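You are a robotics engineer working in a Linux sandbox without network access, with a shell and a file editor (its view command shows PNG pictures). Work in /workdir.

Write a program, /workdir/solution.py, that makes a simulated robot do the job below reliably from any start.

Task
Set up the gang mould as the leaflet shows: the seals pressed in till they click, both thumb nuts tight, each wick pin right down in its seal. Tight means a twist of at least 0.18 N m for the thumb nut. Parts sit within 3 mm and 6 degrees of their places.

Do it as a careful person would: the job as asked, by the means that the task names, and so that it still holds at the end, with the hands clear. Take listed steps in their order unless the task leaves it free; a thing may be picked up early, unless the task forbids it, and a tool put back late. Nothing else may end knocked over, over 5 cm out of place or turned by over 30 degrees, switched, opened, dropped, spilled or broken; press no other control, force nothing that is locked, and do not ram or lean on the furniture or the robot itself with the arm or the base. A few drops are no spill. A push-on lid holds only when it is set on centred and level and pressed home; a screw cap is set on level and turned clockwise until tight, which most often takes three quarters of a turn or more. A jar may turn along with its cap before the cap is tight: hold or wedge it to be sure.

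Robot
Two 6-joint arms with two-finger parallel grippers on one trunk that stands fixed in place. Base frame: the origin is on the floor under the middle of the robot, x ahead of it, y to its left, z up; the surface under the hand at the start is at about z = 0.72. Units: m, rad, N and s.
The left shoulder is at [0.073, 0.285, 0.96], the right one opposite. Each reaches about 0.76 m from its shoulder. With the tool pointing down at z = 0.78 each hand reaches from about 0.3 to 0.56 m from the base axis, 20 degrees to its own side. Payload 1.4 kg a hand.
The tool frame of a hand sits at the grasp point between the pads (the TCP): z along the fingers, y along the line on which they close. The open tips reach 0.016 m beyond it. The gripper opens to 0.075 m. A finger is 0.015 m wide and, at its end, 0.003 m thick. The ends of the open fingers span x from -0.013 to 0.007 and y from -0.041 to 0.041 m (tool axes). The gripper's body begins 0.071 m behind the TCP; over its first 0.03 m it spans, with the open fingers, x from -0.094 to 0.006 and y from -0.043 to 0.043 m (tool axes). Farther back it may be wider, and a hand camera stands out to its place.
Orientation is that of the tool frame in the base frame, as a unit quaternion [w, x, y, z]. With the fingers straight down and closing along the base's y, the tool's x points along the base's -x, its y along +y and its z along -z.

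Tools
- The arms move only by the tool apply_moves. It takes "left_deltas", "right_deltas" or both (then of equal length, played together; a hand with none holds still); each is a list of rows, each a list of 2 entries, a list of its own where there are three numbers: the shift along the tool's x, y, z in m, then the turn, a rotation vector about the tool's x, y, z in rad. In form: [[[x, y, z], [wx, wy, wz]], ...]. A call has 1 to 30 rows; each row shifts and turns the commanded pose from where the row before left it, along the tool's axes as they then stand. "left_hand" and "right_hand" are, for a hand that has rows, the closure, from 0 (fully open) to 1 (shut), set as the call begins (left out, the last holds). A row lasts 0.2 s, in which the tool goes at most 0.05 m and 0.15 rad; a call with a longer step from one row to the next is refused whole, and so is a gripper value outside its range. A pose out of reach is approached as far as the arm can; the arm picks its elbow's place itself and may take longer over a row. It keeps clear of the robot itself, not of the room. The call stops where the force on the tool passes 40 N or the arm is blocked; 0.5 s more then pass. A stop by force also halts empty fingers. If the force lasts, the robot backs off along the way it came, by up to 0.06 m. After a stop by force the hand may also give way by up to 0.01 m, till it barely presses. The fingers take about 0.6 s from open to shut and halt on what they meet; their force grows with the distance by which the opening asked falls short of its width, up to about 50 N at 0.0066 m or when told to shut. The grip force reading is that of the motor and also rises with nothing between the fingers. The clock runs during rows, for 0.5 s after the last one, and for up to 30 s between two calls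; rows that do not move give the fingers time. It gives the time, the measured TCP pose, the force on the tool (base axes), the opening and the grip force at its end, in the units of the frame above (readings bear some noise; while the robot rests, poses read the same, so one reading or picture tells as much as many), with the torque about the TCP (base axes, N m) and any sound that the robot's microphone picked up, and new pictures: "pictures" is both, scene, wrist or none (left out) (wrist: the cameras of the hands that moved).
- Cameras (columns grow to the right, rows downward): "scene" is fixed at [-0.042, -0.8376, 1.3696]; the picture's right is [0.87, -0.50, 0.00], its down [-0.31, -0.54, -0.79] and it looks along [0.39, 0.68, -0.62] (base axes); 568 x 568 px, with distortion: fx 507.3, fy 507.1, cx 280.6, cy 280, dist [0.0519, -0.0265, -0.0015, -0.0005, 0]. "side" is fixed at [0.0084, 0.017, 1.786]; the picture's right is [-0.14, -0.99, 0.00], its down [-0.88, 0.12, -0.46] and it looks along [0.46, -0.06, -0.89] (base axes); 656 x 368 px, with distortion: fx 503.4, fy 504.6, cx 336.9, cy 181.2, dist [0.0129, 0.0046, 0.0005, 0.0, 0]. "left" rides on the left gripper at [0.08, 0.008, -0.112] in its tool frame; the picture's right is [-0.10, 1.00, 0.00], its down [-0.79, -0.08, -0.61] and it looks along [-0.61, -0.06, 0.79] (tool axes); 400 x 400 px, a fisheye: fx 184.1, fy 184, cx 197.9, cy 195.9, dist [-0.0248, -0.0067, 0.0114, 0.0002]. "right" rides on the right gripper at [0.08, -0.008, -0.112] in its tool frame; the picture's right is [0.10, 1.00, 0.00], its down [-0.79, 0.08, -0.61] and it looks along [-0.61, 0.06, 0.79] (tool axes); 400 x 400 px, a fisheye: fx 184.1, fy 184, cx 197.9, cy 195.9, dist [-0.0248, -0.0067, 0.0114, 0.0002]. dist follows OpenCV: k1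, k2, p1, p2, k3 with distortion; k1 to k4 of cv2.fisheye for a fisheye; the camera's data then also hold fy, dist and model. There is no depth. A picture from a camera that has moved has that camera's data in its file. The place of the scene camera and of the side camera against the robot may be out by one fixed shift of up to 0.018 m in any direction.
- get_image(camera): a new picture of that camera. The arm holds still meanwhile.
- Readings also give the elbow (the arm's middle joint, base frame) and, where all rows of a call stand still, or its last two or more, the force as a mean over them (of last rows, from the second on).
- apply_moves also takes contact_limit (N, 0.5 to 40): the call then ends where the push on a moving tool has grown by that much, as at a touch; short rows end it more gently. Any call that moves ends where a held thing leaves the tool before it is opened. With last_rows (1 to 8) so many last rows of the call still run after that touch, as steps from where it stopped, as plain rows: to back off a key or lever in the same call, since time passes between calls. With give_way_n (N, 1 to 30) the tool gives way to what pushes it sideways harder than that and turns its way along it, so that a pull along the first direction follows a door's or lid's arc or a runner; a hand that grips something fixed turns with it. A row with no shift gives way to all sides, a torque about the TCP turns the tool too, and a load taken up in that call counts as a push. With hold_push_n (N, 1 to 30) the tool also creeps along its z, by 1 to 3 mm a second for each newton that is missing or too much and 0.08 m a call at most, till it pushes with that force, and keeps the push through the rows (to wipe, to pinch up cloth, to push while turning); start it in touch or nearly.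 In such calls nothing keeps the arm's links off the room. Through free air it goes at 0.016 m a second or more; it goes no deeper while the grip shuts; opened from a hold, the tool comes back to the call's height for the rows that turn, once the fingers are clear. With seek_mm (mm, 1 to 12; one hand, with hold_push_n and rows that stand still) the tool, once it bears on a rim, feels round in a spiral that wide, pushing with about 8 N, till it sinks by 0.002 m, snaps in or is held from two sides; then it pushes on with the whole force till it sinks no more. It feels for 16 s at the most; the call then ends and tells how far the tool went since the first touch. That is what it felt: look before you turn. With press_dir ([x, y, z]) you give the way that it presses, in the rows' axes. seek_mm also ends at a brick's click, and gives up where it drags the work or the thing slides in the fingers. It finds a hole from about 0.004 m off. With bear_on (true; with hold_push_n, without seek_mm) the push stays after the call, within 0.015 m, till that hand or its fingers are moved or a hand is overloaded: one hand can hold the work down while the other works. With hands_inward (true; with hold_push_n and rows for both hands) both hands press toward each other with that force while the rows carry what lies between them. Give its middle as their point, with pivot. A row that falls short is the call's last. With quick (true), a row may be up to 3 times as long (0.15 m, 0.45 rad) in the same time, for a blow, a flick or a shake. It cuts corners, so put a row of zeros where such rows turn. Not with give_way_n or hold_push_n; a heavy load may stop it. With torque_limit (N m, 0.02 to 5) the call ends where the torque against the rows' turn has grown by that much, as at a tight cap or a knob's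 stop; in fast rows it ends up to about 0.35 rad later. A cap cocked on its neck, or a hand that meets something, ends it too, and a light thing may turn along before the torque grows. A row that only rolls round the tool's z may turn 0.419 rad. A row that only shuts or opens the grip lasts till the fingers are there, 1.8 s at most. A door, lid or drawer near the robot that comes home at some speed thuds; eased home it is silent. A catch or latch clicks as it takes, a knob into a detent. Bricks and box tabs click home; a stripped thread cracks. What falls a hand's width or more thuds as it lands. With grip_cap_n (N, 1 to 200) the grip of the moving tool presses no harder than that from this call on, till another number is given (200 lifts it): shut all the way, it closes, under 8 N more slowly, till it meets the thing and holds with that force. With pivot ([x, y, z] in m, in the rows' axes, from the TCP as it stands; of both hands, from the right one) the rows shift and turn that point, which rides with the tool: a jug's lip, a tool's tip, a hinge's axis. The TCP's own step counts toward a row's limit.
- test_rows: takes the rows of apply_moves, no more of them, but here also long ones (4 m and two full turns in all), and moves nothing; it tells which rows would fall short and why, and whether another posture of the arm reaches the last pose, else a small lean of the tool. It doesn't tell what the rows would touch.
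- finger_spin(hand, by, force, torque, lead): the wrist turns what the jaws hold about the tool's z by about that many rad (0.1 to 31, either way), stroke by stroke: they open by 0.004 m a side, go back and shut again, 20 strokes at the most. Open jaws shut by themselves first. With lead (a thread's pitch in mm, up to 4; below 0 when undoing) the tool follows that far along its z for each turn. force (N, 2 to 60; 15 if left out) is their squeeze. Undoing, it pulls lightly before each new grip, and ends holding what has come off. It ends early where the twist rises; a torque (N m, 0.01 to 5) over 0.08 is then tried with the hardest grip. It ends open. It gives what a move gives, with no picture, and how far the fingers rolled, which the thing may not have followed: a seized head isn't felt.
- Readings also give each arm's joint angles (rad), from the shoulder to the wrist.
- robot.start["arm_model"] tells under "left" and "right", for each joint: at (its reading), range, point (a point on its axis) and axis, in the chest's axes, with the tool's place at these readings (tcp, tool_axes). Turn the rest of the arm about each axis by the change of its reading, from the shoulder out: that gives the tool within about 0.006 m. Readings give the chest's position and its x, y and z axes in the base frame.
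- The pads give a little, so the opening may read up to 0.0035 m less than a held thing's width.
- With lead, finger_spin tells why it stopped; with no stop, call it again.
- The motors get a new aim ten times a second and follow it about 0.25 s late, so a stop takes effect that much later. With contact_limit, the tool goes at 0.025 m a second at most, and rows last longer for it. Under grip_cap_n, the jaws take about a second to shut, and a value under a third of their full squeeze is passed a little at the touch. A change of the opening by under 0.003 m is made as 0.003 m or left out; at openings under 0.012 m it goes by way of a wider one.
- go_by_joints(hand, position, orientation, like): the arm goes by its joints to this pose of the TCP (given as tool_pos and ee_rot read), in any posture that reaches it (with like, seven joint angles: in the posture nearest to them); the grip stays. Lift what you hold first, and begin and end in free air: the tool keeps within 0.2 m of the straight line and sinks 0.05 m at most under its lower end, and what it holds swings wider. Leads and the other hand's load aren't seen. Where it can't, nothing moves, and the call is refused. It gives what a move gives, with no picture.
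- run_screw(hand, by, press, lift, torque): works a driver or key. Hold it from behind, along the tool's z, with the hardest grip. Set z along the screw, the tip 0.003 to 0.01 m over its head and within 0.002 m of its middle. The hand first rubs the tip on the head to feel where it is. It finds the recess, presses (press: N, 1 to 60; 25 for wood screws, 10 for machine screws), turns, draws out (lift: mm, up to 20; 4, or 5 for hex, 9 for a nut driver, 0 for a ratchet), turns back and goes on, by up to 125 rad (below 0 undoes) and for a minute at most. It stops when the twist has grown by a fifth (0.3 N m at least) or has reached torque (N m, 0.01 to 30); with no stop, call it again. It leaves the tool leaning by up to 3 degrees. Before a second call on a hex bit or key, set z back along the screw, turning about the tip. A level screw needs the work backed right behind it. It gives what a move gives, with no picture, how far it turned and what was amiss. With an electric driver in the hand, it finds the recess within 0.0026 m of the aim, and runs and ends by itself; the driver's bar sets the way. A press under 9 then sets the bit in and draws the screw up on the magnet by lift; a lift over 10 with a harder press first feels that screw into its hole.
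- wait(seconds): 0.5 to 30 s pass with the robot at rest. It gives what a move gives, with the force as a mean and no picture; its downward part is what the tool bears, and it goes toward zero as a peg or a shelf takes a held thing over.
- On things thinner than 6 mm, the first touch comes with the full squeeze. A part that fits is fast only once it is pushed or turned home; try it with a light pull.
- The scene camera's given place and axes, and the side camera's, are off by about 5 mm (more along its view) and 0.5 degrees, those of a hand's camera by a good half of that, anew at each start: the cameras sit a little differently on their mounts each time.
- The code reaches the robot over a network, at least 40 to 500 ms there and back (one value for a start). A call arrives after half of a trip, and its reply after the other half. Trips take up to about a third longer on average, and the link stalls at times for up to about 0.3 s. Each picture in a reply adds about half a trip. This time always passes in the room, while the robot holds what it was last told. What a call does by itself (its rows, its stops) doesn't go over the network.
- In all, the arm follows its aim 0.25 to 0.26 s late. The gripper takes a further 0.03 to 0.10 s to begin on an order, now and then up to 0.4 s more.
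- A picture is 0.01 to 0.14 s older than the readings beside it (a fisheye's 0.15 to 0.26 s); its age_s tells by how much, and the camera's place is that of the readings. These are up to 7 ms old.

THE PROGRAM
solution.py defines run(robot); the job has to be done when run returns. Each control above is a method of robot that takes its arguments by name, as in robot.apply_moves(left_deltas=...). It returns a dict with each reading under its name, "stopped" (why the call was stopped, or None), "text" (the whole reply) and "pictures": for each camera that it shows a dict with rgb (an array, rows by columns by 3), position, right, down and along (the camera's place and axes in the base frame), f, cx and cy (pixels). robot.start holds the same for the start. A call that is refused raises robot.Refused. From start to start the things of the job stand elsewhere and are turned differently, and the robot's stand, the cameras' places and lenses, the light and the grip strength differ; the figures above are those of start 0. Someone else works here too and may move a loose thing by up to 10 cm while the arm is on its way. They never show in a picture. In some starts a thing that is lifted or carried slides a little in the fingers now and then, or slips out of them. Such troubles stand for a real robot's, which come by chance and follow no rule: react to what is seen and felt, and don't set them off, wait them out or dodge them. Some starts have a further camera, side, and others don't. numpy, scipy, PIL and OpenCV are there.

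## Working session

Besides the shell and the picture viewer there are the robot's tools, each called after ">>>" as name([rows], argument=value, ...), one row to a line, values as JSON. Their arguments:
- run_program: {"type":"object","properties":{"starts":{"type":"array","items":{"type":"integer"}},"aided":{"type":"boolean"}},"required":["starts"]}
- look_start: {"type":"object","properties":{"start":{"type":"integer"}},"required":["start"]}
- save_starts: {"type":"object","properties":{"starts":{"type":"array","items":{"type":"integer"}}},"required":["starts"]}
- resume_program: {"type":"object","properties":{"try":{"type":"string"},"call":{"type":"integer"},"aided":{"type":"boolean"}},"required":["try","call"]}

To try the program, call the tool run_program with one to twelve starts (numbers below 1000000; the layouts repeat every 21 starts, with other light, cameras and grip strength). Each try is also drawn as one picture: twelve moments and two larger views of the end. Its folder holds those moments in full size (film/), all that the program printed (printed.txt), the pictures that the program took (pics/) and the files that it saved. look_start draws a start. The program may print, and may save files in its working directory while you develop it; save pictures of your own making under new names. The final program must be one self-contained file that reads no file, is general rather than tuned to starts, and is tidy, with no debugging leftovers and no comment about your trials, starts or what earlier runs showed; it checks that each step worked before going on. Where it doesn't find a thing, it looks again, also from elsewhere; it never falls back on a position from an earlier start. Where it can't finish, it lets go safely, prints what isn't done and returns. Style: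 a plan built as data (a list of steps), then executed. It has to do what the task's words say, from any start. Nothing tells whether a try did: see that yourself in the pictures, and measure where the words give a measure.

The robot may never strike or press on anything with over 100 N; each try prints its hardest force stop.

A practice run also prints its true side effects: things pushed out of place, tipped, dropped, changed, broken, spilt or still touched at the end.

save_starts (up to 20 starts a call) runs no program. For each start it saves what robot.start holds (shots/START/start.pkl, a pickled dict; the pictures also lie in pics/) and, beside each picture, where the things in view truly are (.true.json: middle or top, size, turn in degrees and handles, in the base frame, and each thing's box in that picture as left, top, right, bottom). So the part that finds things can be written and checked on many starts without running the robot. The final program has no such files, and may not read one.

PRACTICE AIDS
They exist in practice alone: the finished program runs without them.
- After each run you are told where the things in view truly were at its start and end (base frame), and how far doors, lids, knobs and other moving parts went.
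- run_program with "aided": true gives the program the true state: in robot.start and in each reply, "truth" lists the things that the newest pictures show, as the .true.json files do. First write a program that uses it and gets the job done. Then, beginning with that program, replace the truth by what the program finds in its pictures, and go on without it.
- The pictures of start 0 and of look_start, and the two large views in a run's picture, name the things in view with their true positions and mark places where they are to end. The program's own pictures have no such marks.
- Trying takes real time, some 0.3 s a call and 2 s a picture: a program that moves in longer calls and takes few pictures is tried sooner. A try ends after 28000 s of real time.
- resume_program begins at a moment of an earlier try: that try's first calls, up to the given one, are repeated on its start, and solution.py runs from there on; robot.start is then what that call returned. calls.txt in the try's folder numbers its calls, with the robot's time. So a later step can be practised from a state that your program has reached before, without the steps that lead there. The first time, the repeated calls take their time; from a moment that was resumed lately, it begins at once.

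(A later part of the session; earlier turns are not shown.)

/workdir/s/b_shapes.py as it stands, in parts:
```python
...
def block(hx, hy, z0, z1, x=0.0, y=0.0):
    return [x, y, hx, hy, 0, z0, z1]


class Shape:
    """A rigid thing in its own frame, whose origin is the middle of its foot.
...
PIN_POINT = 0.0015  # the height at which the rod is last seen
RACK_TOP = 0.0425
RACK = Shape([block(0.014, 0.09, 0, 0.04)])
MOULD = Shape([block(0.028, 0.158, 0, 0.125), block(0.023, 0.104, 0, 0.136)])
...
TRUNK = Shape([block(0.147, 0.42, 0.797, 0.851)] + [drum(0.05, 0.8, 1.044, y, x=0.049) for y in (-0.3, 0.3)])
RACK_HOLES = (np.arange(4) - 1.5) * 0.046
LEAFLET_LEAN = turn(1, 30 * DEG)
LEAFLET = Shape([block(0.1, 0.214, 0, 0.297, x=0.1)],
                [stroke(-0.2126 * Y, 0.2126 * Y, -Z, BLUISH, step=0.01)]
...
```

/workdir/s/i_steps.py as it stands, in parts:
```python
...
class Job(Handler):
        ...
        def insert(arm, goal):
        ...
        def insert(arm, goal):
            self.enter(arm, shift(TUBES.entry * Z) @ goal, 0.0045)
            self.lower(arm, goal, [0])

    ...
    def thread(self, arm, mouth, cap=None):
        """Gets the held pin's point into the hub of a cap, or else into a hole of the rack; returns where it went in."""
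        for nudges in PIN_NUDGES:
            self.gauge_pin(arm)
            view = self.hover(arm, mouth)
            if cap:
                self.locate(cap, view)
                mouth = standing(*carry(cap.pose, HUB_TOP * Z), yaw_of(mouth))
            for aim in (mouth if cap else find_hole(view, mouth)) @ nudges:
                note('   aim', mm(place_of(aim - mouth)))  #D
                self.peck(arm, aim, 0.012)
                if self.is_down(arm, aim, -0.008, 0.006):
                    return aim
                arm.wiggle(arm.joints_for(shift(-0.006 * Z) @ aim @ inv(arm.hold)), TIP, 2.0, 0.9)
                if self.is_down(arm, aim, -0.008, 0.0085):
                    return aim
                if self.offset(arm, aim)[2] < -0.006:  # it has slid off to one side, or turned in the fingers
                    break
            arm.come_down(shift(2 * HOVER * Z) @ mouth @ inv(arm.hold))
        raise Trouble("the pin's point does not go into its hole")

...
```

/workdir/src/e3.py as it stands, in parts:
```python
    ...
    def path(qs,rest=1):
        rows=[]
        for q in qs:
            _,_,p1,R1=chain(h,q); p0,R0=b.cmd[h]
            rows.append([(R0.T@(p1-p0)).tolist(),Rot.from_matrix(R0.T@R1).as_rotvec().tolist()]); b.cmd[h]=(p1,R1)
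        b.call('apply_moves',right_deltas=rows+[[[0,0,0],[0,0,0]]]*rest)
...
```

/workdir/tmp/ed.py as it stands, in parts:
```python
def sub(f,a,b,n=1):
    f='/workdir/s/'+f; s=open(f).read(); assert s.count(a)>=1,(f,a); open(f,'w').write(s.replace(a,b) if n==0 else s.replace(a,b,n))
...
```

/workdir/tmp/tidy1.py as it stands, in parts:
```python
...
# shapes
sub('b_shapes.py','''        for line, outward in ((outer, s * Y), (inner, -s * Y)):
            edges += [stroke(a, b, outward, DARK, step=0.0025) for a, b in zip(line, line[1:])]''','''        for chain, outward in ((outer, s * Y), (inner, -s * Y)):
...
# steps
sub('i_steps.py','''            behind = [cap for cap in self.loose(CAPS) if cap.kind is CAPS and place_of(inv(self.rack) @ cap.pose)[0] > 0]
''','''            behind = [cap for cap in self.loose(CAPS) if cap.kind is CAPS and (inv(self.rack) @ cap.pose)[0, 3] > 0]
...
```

>>> resume_program(try="038_start193", call=520)

```text
start 193: the program ran to its end; ended at 1310 s after 138 calls; force stops 0; side effects: none; picture: runs/041_start193/film.png
truly, at the start (base frame, m): mould tube middle [0.516, 0.188, 0.772], turned -53.0 degrees; centring cap middle [0.369, -0.335, 0.729], turned -173.0 degrees; wick pin middle [0.609, -0.266, 0.797], turned -90.0 degrees; mould tube middle [0.532, 0.356, 0.772], turned -93.0 degrees; centring cap middle [0.332, -0.263, 0.729], turned 112.0 degrees; wick pin middle [0.609, -0.312, 0.797], turned -90.0 degrees; mould tube middle [0.607, 0.281, 0.772], turned 161.0 degrees; centring cap middle [0.394, -0.408, 0.729], turned 91.0 degrees; wick pin middle [0.61, -0.357, 0.797], turned -90.0 degrees; mould tube middle [0.524, 0.269, 0.772], turned 43.0 degrees; centring cap middle [0.708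, -0.3, 0.729], turned -41.0 degrees; wick pin middle [0.611, -0.404, 0.797], turned -90.0 degrees; clamp plate middle [0.39, -0.035, 0.736], turned -90.0 degrees; tip seal middle [0.341, 0.218, 0.729], turned -58.0 degrees; tip seal middle [0.397, 0.346, 0.729], turned 10.0 degrees; tip seal middle [0.407, 0.174, 0.729], turned 91.0 degrees
truly, at the end (base frame, m): mould tube middle [0.525, -0.116, 0.792], turned -84.0 degrees; centring cap middle [0.524, -0.009, 0.846], turned -92.0 degrees; wick pin middle [0.611, -0.267, 0.797], turned -90.0 degrees; mould tube middle [0.524, -0.008, 0.792], turned -163.0 degrees; centring cap middle [0.524, -0.063, 0.846], turned 123.0 degrees; wick pin middle [0.609, -0.313, 0.797], turned -91.0 degrees; mould tube middle [0.524, 0.045, 0.792], turned 110.0 degrees; centring cap middle [0.524, 0.045, 0.846], turned 162.0 degrees; wick pin middle [0.61, -0.357, 0.797], turned -90.0 degrees; mould tube middle [0.525, -0.062, 0.792], turned 13.0 degrees; centring cap middle [0.524, -0.116, 0.846], turned 36.0 degrees; wick pin middle [0.611, -0.404, 0.797], turned -90.0 degrees; clamp plate middle [0.525, -0.035, 0.82], turned -90.0 degrees; tip seal middle [0.525, 0.046, 0.741], turned 178.0 degrees; tip seal middle [0.525, -0.008, 0.741], turned 8.0 degrees; tip seal middle [0.525, -0.116, 0.741], turned -18.0 degrees
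Could not yet set cap 4 on its tube: the cap is not where it was.
step done set cap 4 on its tube
Stopping: enough. Not done: set cap 4 on its tube; push wick pin 1 down into its seal; push wick pin 2 down into its seal; push wick pin 3 down into its seal; push wick pin 4 down into its seal.
```

```bash
cd /workdir; for r in 039_start195 040_start182 041_start193; do echo == $r; grep -v "  found\|   look\|   over\|   hold\|lying" runs/$r/notes.txt | cut -c1-130; done
```

```text
== 039_start195
resumed /workdir/runs/038_start195/ck/0537_1093.60_set_cap.pkl 1093.6
drag [3.23, 55.0, -10.0, 30.0] [568.4, -355.4, 724.0] [[172.1, 3.9, 0.0], [55.0, -140.0, 0.0], [-45.0, -150.0, 0.0]]
   locate pin 78 0.83 [-1.6, -3.5, -0.6]
   locate pin 75 0.83 [-0.1, 0.4, 0.5]
   settle 4 [0.8, -0.2, 0.6]
   gripped 11.8 58.2
   rod -7.5 [0.37, 0.01, 0.06]
   locate cap 47 0.87 [1.6, -1.4, -5.3]
   aim [0.0, 0.0, 0.0]
   at [9.8, 0.0, 1.5] [-32.5, -0.8] [-0.6, -0.1, 2.4] 11.8 need -8.0
   at [9.3, 3.9, 1.9] [-19.8, 0.3] [13.4, -0.3, 2.5] 11.8 need -8.0
   aim [-2.6, -1.5, 0.0]
   at [1.3, -0.8, -9.3] [-3.5, 0.7] [0.3, 0.5, 0.3] 11.8 need -8.0
   rod -1.0 [0.34, 0.03, 0.04]
   aim [-2.0, 0.5, 0.0]
   at [-1.7, 0.5, -11.4] [6.7, -3.4] [0.1, -0.3, 1.2] 11.8 need -8.0
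   at [-2.0, 0.4, -0.2] [8.3, -4.4] [-0.1, -0.6, 1.3] 11.8 need 4.0
   let go 20.0 [21.9, 23.4, 24.8, 26.3, 27.8, 29.2]
move cap right [0.41, 10.0, -20.0, 61.93] [537.6, -437.3, 720.0] True
   locate cap 56 0.14 [0.8, 0.6, -0.2]
TROUBLE 579 set cap 4 on its tube the cap is not where it was
move cap right [0.62, 10.0, -60.0, 61.93] [559.5, -428.5, 720.0] True
   locate cap 56 0.88 [1.5, -3.0, -2.6]
   locate cap 55 0.89 [0.1, -0.8, -0.5]
   settle 4 [1.3, 0.0, 1.3]
   gripped 44.1 17.5
   at [-0.4, -1.5, -8.8] [10.6, 0.2] [2.9, 1.6, 0.8] 44.1 need -4.0
   at [-0.1, -1.6, -1.7] [5.6, -3.1] [3.1, 2.1, 1.9] 44.1 need 3.0
   let go 20.0 [10.2, 9.9, 9.2, 7.7, 6.2, 4.7]
  seen cap 56 [0.86, 0.73] [0.3, -1.1, -1.1, -2.7, 16.0, 0.0]
real 316 sim 1299.1 calls 648 cpu 21
== 040_start182
resumed /workdir/runs/038_start182/ck/0539_1067.80_set_cap.pkl 1067.8
drag [1.96, 45.0, 0.0, 0.0] [611.7, -244.8, 724.0] [[96.4, -5.7, 0.0], [55.0, -140.0, 0.0], [-45.0, -150.0, 0.0]]
   locate pin 78 0.91 [0.5, -0.9, -1.5]
   locate pin 78 0.83 [0.6, 0.4, -0.4]
   settle 2 [-0.6, 1.0, -0.6]
   gripped 11.4 58.4
   rod -2.0 [0.29, 0.01, 0.07]
   locate cap 56 0.96 [0.2, 0.2, -3.9]
   aim [0.0, 0.0, 0.0]
   at [1.1, 0.8, -10.5] [-3.3, 0.2] [1.9, -0.6, 0.6] 11.4 need -8.0
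   rod -2.0 [0.26, 0.03, 0.08]
   aim [-3.0, 0.5, 0.0]
   at [6.2, 1.4, -3.4] [-19.2, -5.1] [-0.3, 0.6, 2.7] 11.4 need -8.0
   at [3.6, 2.2, -3.6] [-13.1, -1.0] [1.4, 0.1, 3.7] 11.7 need -8.0
   aim [-6.0, 0.2, 0.0]
   at [4.0, -0.4, -8.9] [-10.8, 1.3] [-1.7, -0.4, 0.9] 11.7 need -8.0
   at [4.6, 0.2, 4.6] [-13.5, 1.3] [-1.1, 0.1, 0.3] 11.7 need 4.0
   rod -0.5 [0.29, 0.02, 0.07]
   aim [-2.0, -0.5, 0.0]
   at [0.9, -0.3, -11.9] [-1.5, 2.1] [-1.7, -0.6, 1.7] 11.7 need -8.0
   at [1.3, -0.3, 0.5] [-3.3, 2.0] [0.6, 0.4, 0.4] 11.7 need 4.0
   let go 20.0 [16.8, 18.3, 19.7, 21.2, 22.7, 24.2]
move cap right [0.6, 20.0, -20.0, 51.92] [582.9, -418.7, 720.0] True
   locate cap 57 0.96 [1.7, -0.9, -3.1]
   locate cap 57 0.98 [1.4, 0.1, -0.6]
   settle 2 [1.1, 0.0, -0.7]
   gripped 44.1 17.3
   at [-1.9, -0.9, -7.2] [2.9, 6.0] [-0.8, 0.7, -0.4] 44.1 need -4.0
   at [-2.2, 0.0, -0.8] [-0.6, 4.1] [-5.8, -3.3, 1.3] 44.1 need 3.0
   let go 20.0 [4.4, 4.3, 4.3, 4.4, 4.5, 4.8]
  seen cap 57 [0.84, 0.86] [0.8, -0.4, -1.4, -1.3, 14.4, 0.0]
real 204 sim 1202.9 calls 613 cpu 12
== 041_start193
resumed /workdir/runs/038_start193/ck/0520_1057.20_set_cap.pkl 1057.2
drag [2.16, 45.0, 0.0, 0.0] [595.7, -316.0, 724.0] [[102.1, 32.5, 0.0], [55.0, -140.0, 0.0], [-45.0, -150.0, 0.0]]
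   locate pin 78 0.72 [0.6, -0.6, -0.8]
   locate pin 78 0.76 [-0.5, -0.2, 0.5]
   settle 0 [0.2, 1.0, -1.0]
   gripped 11.5 56.0
   rod 0.5 [0.41, 0.01, 0.08]
   locate cap 55 0.96 [-0.5, -0.3, -2.7]
   aim [0.0, 0.0, 0.0]
   at [7.4, -0.0, -0.6] [-25.3, 3.1] [2.0, 0.2, 1.5] 11.5 need -8.0
   at [6.3, 1.4, -0.7] [-14.3, -2.9] [12.1, 0.2, 3.7] 11.5 need -8.0
   aim [-3.0, 0.0, 0.0]
   at [1.9, 0.8, -7.8] [-8.3, -3.8] [-5.2, -0.2, -0.3] 11.5 need -8.0
   at [-11.4, -0.9, -18.9] [41.5, -5.5] [-3.3, 0.8, 0.7] 11.5 need -8.0
   rod -1.5 [0.32, 0.02, 0.09]
   locate cap 55 0.31 [-1.6, -0.2, -0.7]
TROUBLE 549 set cap 4 on its tube the cap is not where it was
   rod -1.5 [0.32, 0.02, 0.09]
   aim [0.0, 0.5, 0.0]
   at [-1.0, -1.1, -11.5] [1.3, -0.5] [-6.3, 0.2, 0.4] 11.5 need -8.0
   at [-0.3, -0.6, 0.9] [-1.3, 0.3] [0.3, 0.4, 0.6] 11.5 need 4.0
   let go 20.0 [15.1, 16.6, 18.1, 19.6, 21.1, 22.6]
drag [2.38, 45.0, 30.0, -20.0] [596.0, -270.4, 724.0] [[92.8, 32.9, 0.0], [55.0, -140.0, 0.0], [-45.0, -150.0, 0.0]]
   locate pin 78 0.63 [-1.0, -1.8, -0.7]
   locate pin 78 0.55 [0.5, 0.8, 0.0]
   settle 3 [-0.7, -0.2, -0.8]
   gripped 11.6 56.0
   rod 0.0 [0.39, 0.02, 0.07]
   locate cap 56 0.95 [0.0, -0.6, -1.8]
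   aim [0.0, 0.0, 0.0]
   at [-0.3, -0.1, -10.1] [-5.4, -2.6] [2.7, -0.2, -0.1] 11.8 need -8.0
   rod -1.0 [0.36, 0.03, 0.1]
   aim [3.0, 1.0, 0.0]
   at [-1.5, -0.1, -13.7] [3.9, -2.9] [0.6, -0.3, 0.2] 11.8 need -8.0
   at [-1.2, 0.3, 0.7] [6.2, -4.1] [0.0, 1.0, 0.9] 11.8 need 4.0
   let go 20.0 [9.4, 10.8, 11.9, 13.0, 14.2, 15.4]
move cap right [0.6, 20.0, -30.0, 50.02] [548.2, -487.5, 720.0] True
   locate cap 56 0.98 [-1.1, -0.6, -1.0]
   locate cap 56 0.98 [0.1, 0.0, 0.1]
   settle 3 [0.7, 0.4, -1.3]
   gripped 43.8 17.2
   at [-0.9, -2.1, -7.6] [7.5, -3.0] [-4.3, -1.4, 1.1] 43.8 need -4.0
   at [-0.7, -1.2, -0.2] [6.4, -4.3] [0.0, -0.3, 2.6] 43.8 need 3.0
   let go 20.0 [7.0, 7.1, 7.2, 7.3, 7.6, 6.5]
  seen cap 56 [0.89, 0.88] [-0.1, 0.4, -0.3, 3.9, 11.5, -0.0]
real 202 sim 1310.2 calls 658 cpu 27
```

```bash
cd /workdir && python - <<'E'
import sys; sys.path.insert(0,'tmp')
from ed import *
sub('i_steps.py', '"""Gets the held pin\'s point into the hub of a cap, or else into a hole of the rack; returns where it went in."""', '"""Gets the held pin\'s point into a cap\'s hub, or else into a hole of the rack; returns where it went in."""', 1)
sub('b_shapes.py', "RACK_TOP = 0.0425\nRACK = Shape([block(0.014, 0.09, 0, 0.04)])", "RACK = Shape([block(0.014, 0.09, 0, 0.04)])", 1)
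sub('b_shapes.py', "RACK_HOLES = (np.arange(4) - 1.5) * 0.046\n", "RACK_HOLES = (np.arange(4) - 1.5) * 0.046\nRACK_TOP = 0.0425  # the height at which its holes are seen\n", 1)
E
./build.sh && python tmp/dry.py 6 14 | cut -c1-300; ./build.sh final && cp solution.py tmp/final.py && python tmp/lint.py tmp/final.py; grep -n "note(\|#D\|open(\|pickle\|truth\|keep_view\|mm(\|f2(" solution.py; awk 'length>120{print FILENAME": "FNR}' solution.py; sed -n 1,40p solution.py; grep -n "#" solution.py | cut -c1-170
```

```text
2320 solution.py
6 874 34 sL1.1/30 sL0.4/15 sL0.3/10 sL0.2/5 tR0.2/10 tL0.5/20 tL0.3/15 tL0.2/5 pL0.7/20 nR0.2/10 nR1.7/40 cL0.3/10 cR0.8/25 cR0.6/20 ('drag', [3.47, 60.0, 0.0, 30.0], [560.0, -354.0, 724.0], [[174.0, 11.0, 0.0], [55.0, -140.0, 0.0], [-45.0, -150.0, 0.0]]) cR0.4/10 pR2.0/45 pR1.5/35 pR1.1/30 pR0.8/25
14 885 33 sL1.3/35 sL0.7/25 sL0.5/20 sL0.4/0 tL1.2/35 tL0.9/30 tL0.7/25 tL2.1/45 pL2.0/30 nR0.4/15 nR0.9/5> nL0.4/15 cL0.6/20 cR1.3/30 cR0.9/25 ('drag', [2.17, 45.0, 0.0, 0.0], [610.0, -308.0, 724.0], [[96.0, -1.0, 0.0], [55.0, -140.0, 0.0], [-45.0, -150.0, 0.0]]) cR0.7/20 pR2.5/50 pR2.0/45 pR1.6/40
2235 solution.py
nodoc __init__ 9
nodoc __init__ 12
unused local redness b
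unused local blueness g
unused local brassiness r
nodoc run 13
"""Sets up the gang mould: seals, tubes, clamp plate, thumb nuts, caps and wick pins.

Each hand first calibrates its camera against its own fingers, and its arm against the plate and the base.
Every part is then found in pictures, picked up, measured in the hand, steered into its place and checked.
Poses are 4x4 matrices in the base frame; units are m, rad and N.
"""
from contextlib import suppress
from copy import copy
from dataclasses import dataclass, replace
from itertools import product

import cv2
import numpy as np
from scipy.ndimage import gaussian_filter1d
from scipy.spatial.transform import Rotation

# ---------------------------------------------------------------- geometry

X, Y, Z = np.eye(3)
MM = 0.001
DEG = np.pi / 180
TABLE = 0.72


class Trouble(Exception):
    """An action did not work out; the text says how."""


class OutOfReach(Trouble):
    """No hand can get at a part."""


def turn(axis, angle):
    """Rotation about axis 0, 1 or 2, for one angle or an array of them."""
    angle = np.asarray(angle, float)
    T = np.broadcast_to(np.eye(4), angle.shape + (4, 4)).copy()
    i, j = (axis + 1) % 3, (axis + 2) % 3
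    T[..., i, i] = T[..., j, j] = np.cos(angle)
    T[..., j, i] = np.sin(angle)
    T[..., i, j] = -np.sin(angle)
17:# ---------------------------------------------------------------- geometry
99:# ---------------------------------------------------------------- the arm's kinematics
162:# ---------------------------------------------------------------- shapes of the parts and of the hand
164:PLAIN = np.zeros(3)  # an edge with any change of colour; the others name the colour that lies inside it
170:ANY, FAR, NEAR = 0, -1, 1  # an edge counts from all sides, or only on the side away from or toward the camera
313:PIN_POINT = 0.0015  # the height at which the rod is last seen
319:RACK_TOP = 0.0425  # the height at which its holes are seen
325:# A finger from its tip to its root: z, thickness and front edge, in the tool frame.
329:TIP = np.array([0.003, 0, 0.012])  # the middle of the finger tips' round ends, in the tool frame
366:# Balls that fill the rest of the hand, with some margin: its body, the wrist and the camera.
372:# ---------------------------------------------------------------- pictures
585:# ---------------------------------------------------------------- one arm
589:# The balls (x, y, z, radius) that the robot's own guard keeps off its trunk.
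593:SLACK = np.array([0.008, 0.014, 0.014, 0.012, -0.01, 0.01])  # more than a joint's aim can move before the joint follows
619:        self.setbacks = []  # tool poses at which something went wrong
817:# ---------------------------------------------------------------- finding things
1029:# ---------------------------------------------------------------- keeping clear of things
1123:# ---------------------------------------------------------------- the bench and what stands on it
1144:    spot: tuple  # colour, height, and the radii of the spot and of its surround
1146:    width: float  # across the fingers
1148:    seat: float  # height of its foot in the mould
1149:    entry: float  # length of the straight way down into its seat
1150:    exit: float = 0.012  # length of the straight way up from where it waits
1151:    foot: float = 0.0  # height of its foot while it waits
1153:    yaws: tuple = tuple(YAWS)  # turns about its axis that leave it the same
1154:    squashes: tuple = (1.0,)  # shares of its width that may be left in the grip
1155:    rests: tuple = (0,)  # tilts of its axis at which it comes to rest, in degrees; first that on its side
1156:    leeway: float = 0.0  # a tilt from which it safely falls upright, in degrees
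1157:    key: callable = None  # the colour by which its silhouette is seen
1164:    home: np.ndarray = None  # where it was taken from
1165:    seat: np.ndarray = None  # where it has been brought
1168:    doubtful: bool = False  # it may lie another way up than its pose tells
1212:# A plate that is off its rest is taken by the web between its middle holes, and goes back there first.
1214:TWO_FACED = (SEALS, NUTS, CAPS)  # from afar these look the same upside down
1217:PARK = (0.27, 0.36, 0.98, 0, 0)  # x, y, z, yaw and pitch (degrees) of the left hand; the right is its mirror image
1237:        self.mirages = []  # places where a part seemed to be, but was not
1238:        self.dropped = set()  # names of the kinds of which a part has fallen
1446:# ---------------------------------------------------------------- taking and placing
1449:SLIDES = [(down * MM, sideways * MM, tilt)  # ways in which a part may have moved between the fingers
1759:        brim = 0.0  # how much higher than expected the part has stood on the mouth
1786:        if part.kind in UPRIGHT:  # it comes to rest between the fingers before it can roll away
1841:# ---------------------------------------------------------------- the steps of the job
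1844:TIGHT = 0.25  # twist beyond the wrist's own friction
1846:GAUGE_SPOTS = 2 * [[-0.12, -0.02, 0.05], [-0.15, -0.06, 0.06], [-0.11, -0.1, 0.045]]  # seen from the rack
1881:                offset -= 0.6 * ray * (offset @ ray) / (ray @ ray)  # the distance from the camera is the least certain
1932:                arm.open_to(SEALS.width + 0.008)  # lets a seal that is askew in the fingers lie flat
2068:                if self.offset(arm, aim)[2] < -0.006:  # it has slid off to one side, or turned in the fingers
2182:# ---------------------------------------------------------------- the plan
2207:FAULTS = (Trouble, ValueError)  # the second comes of a measurement that makes no sense
```

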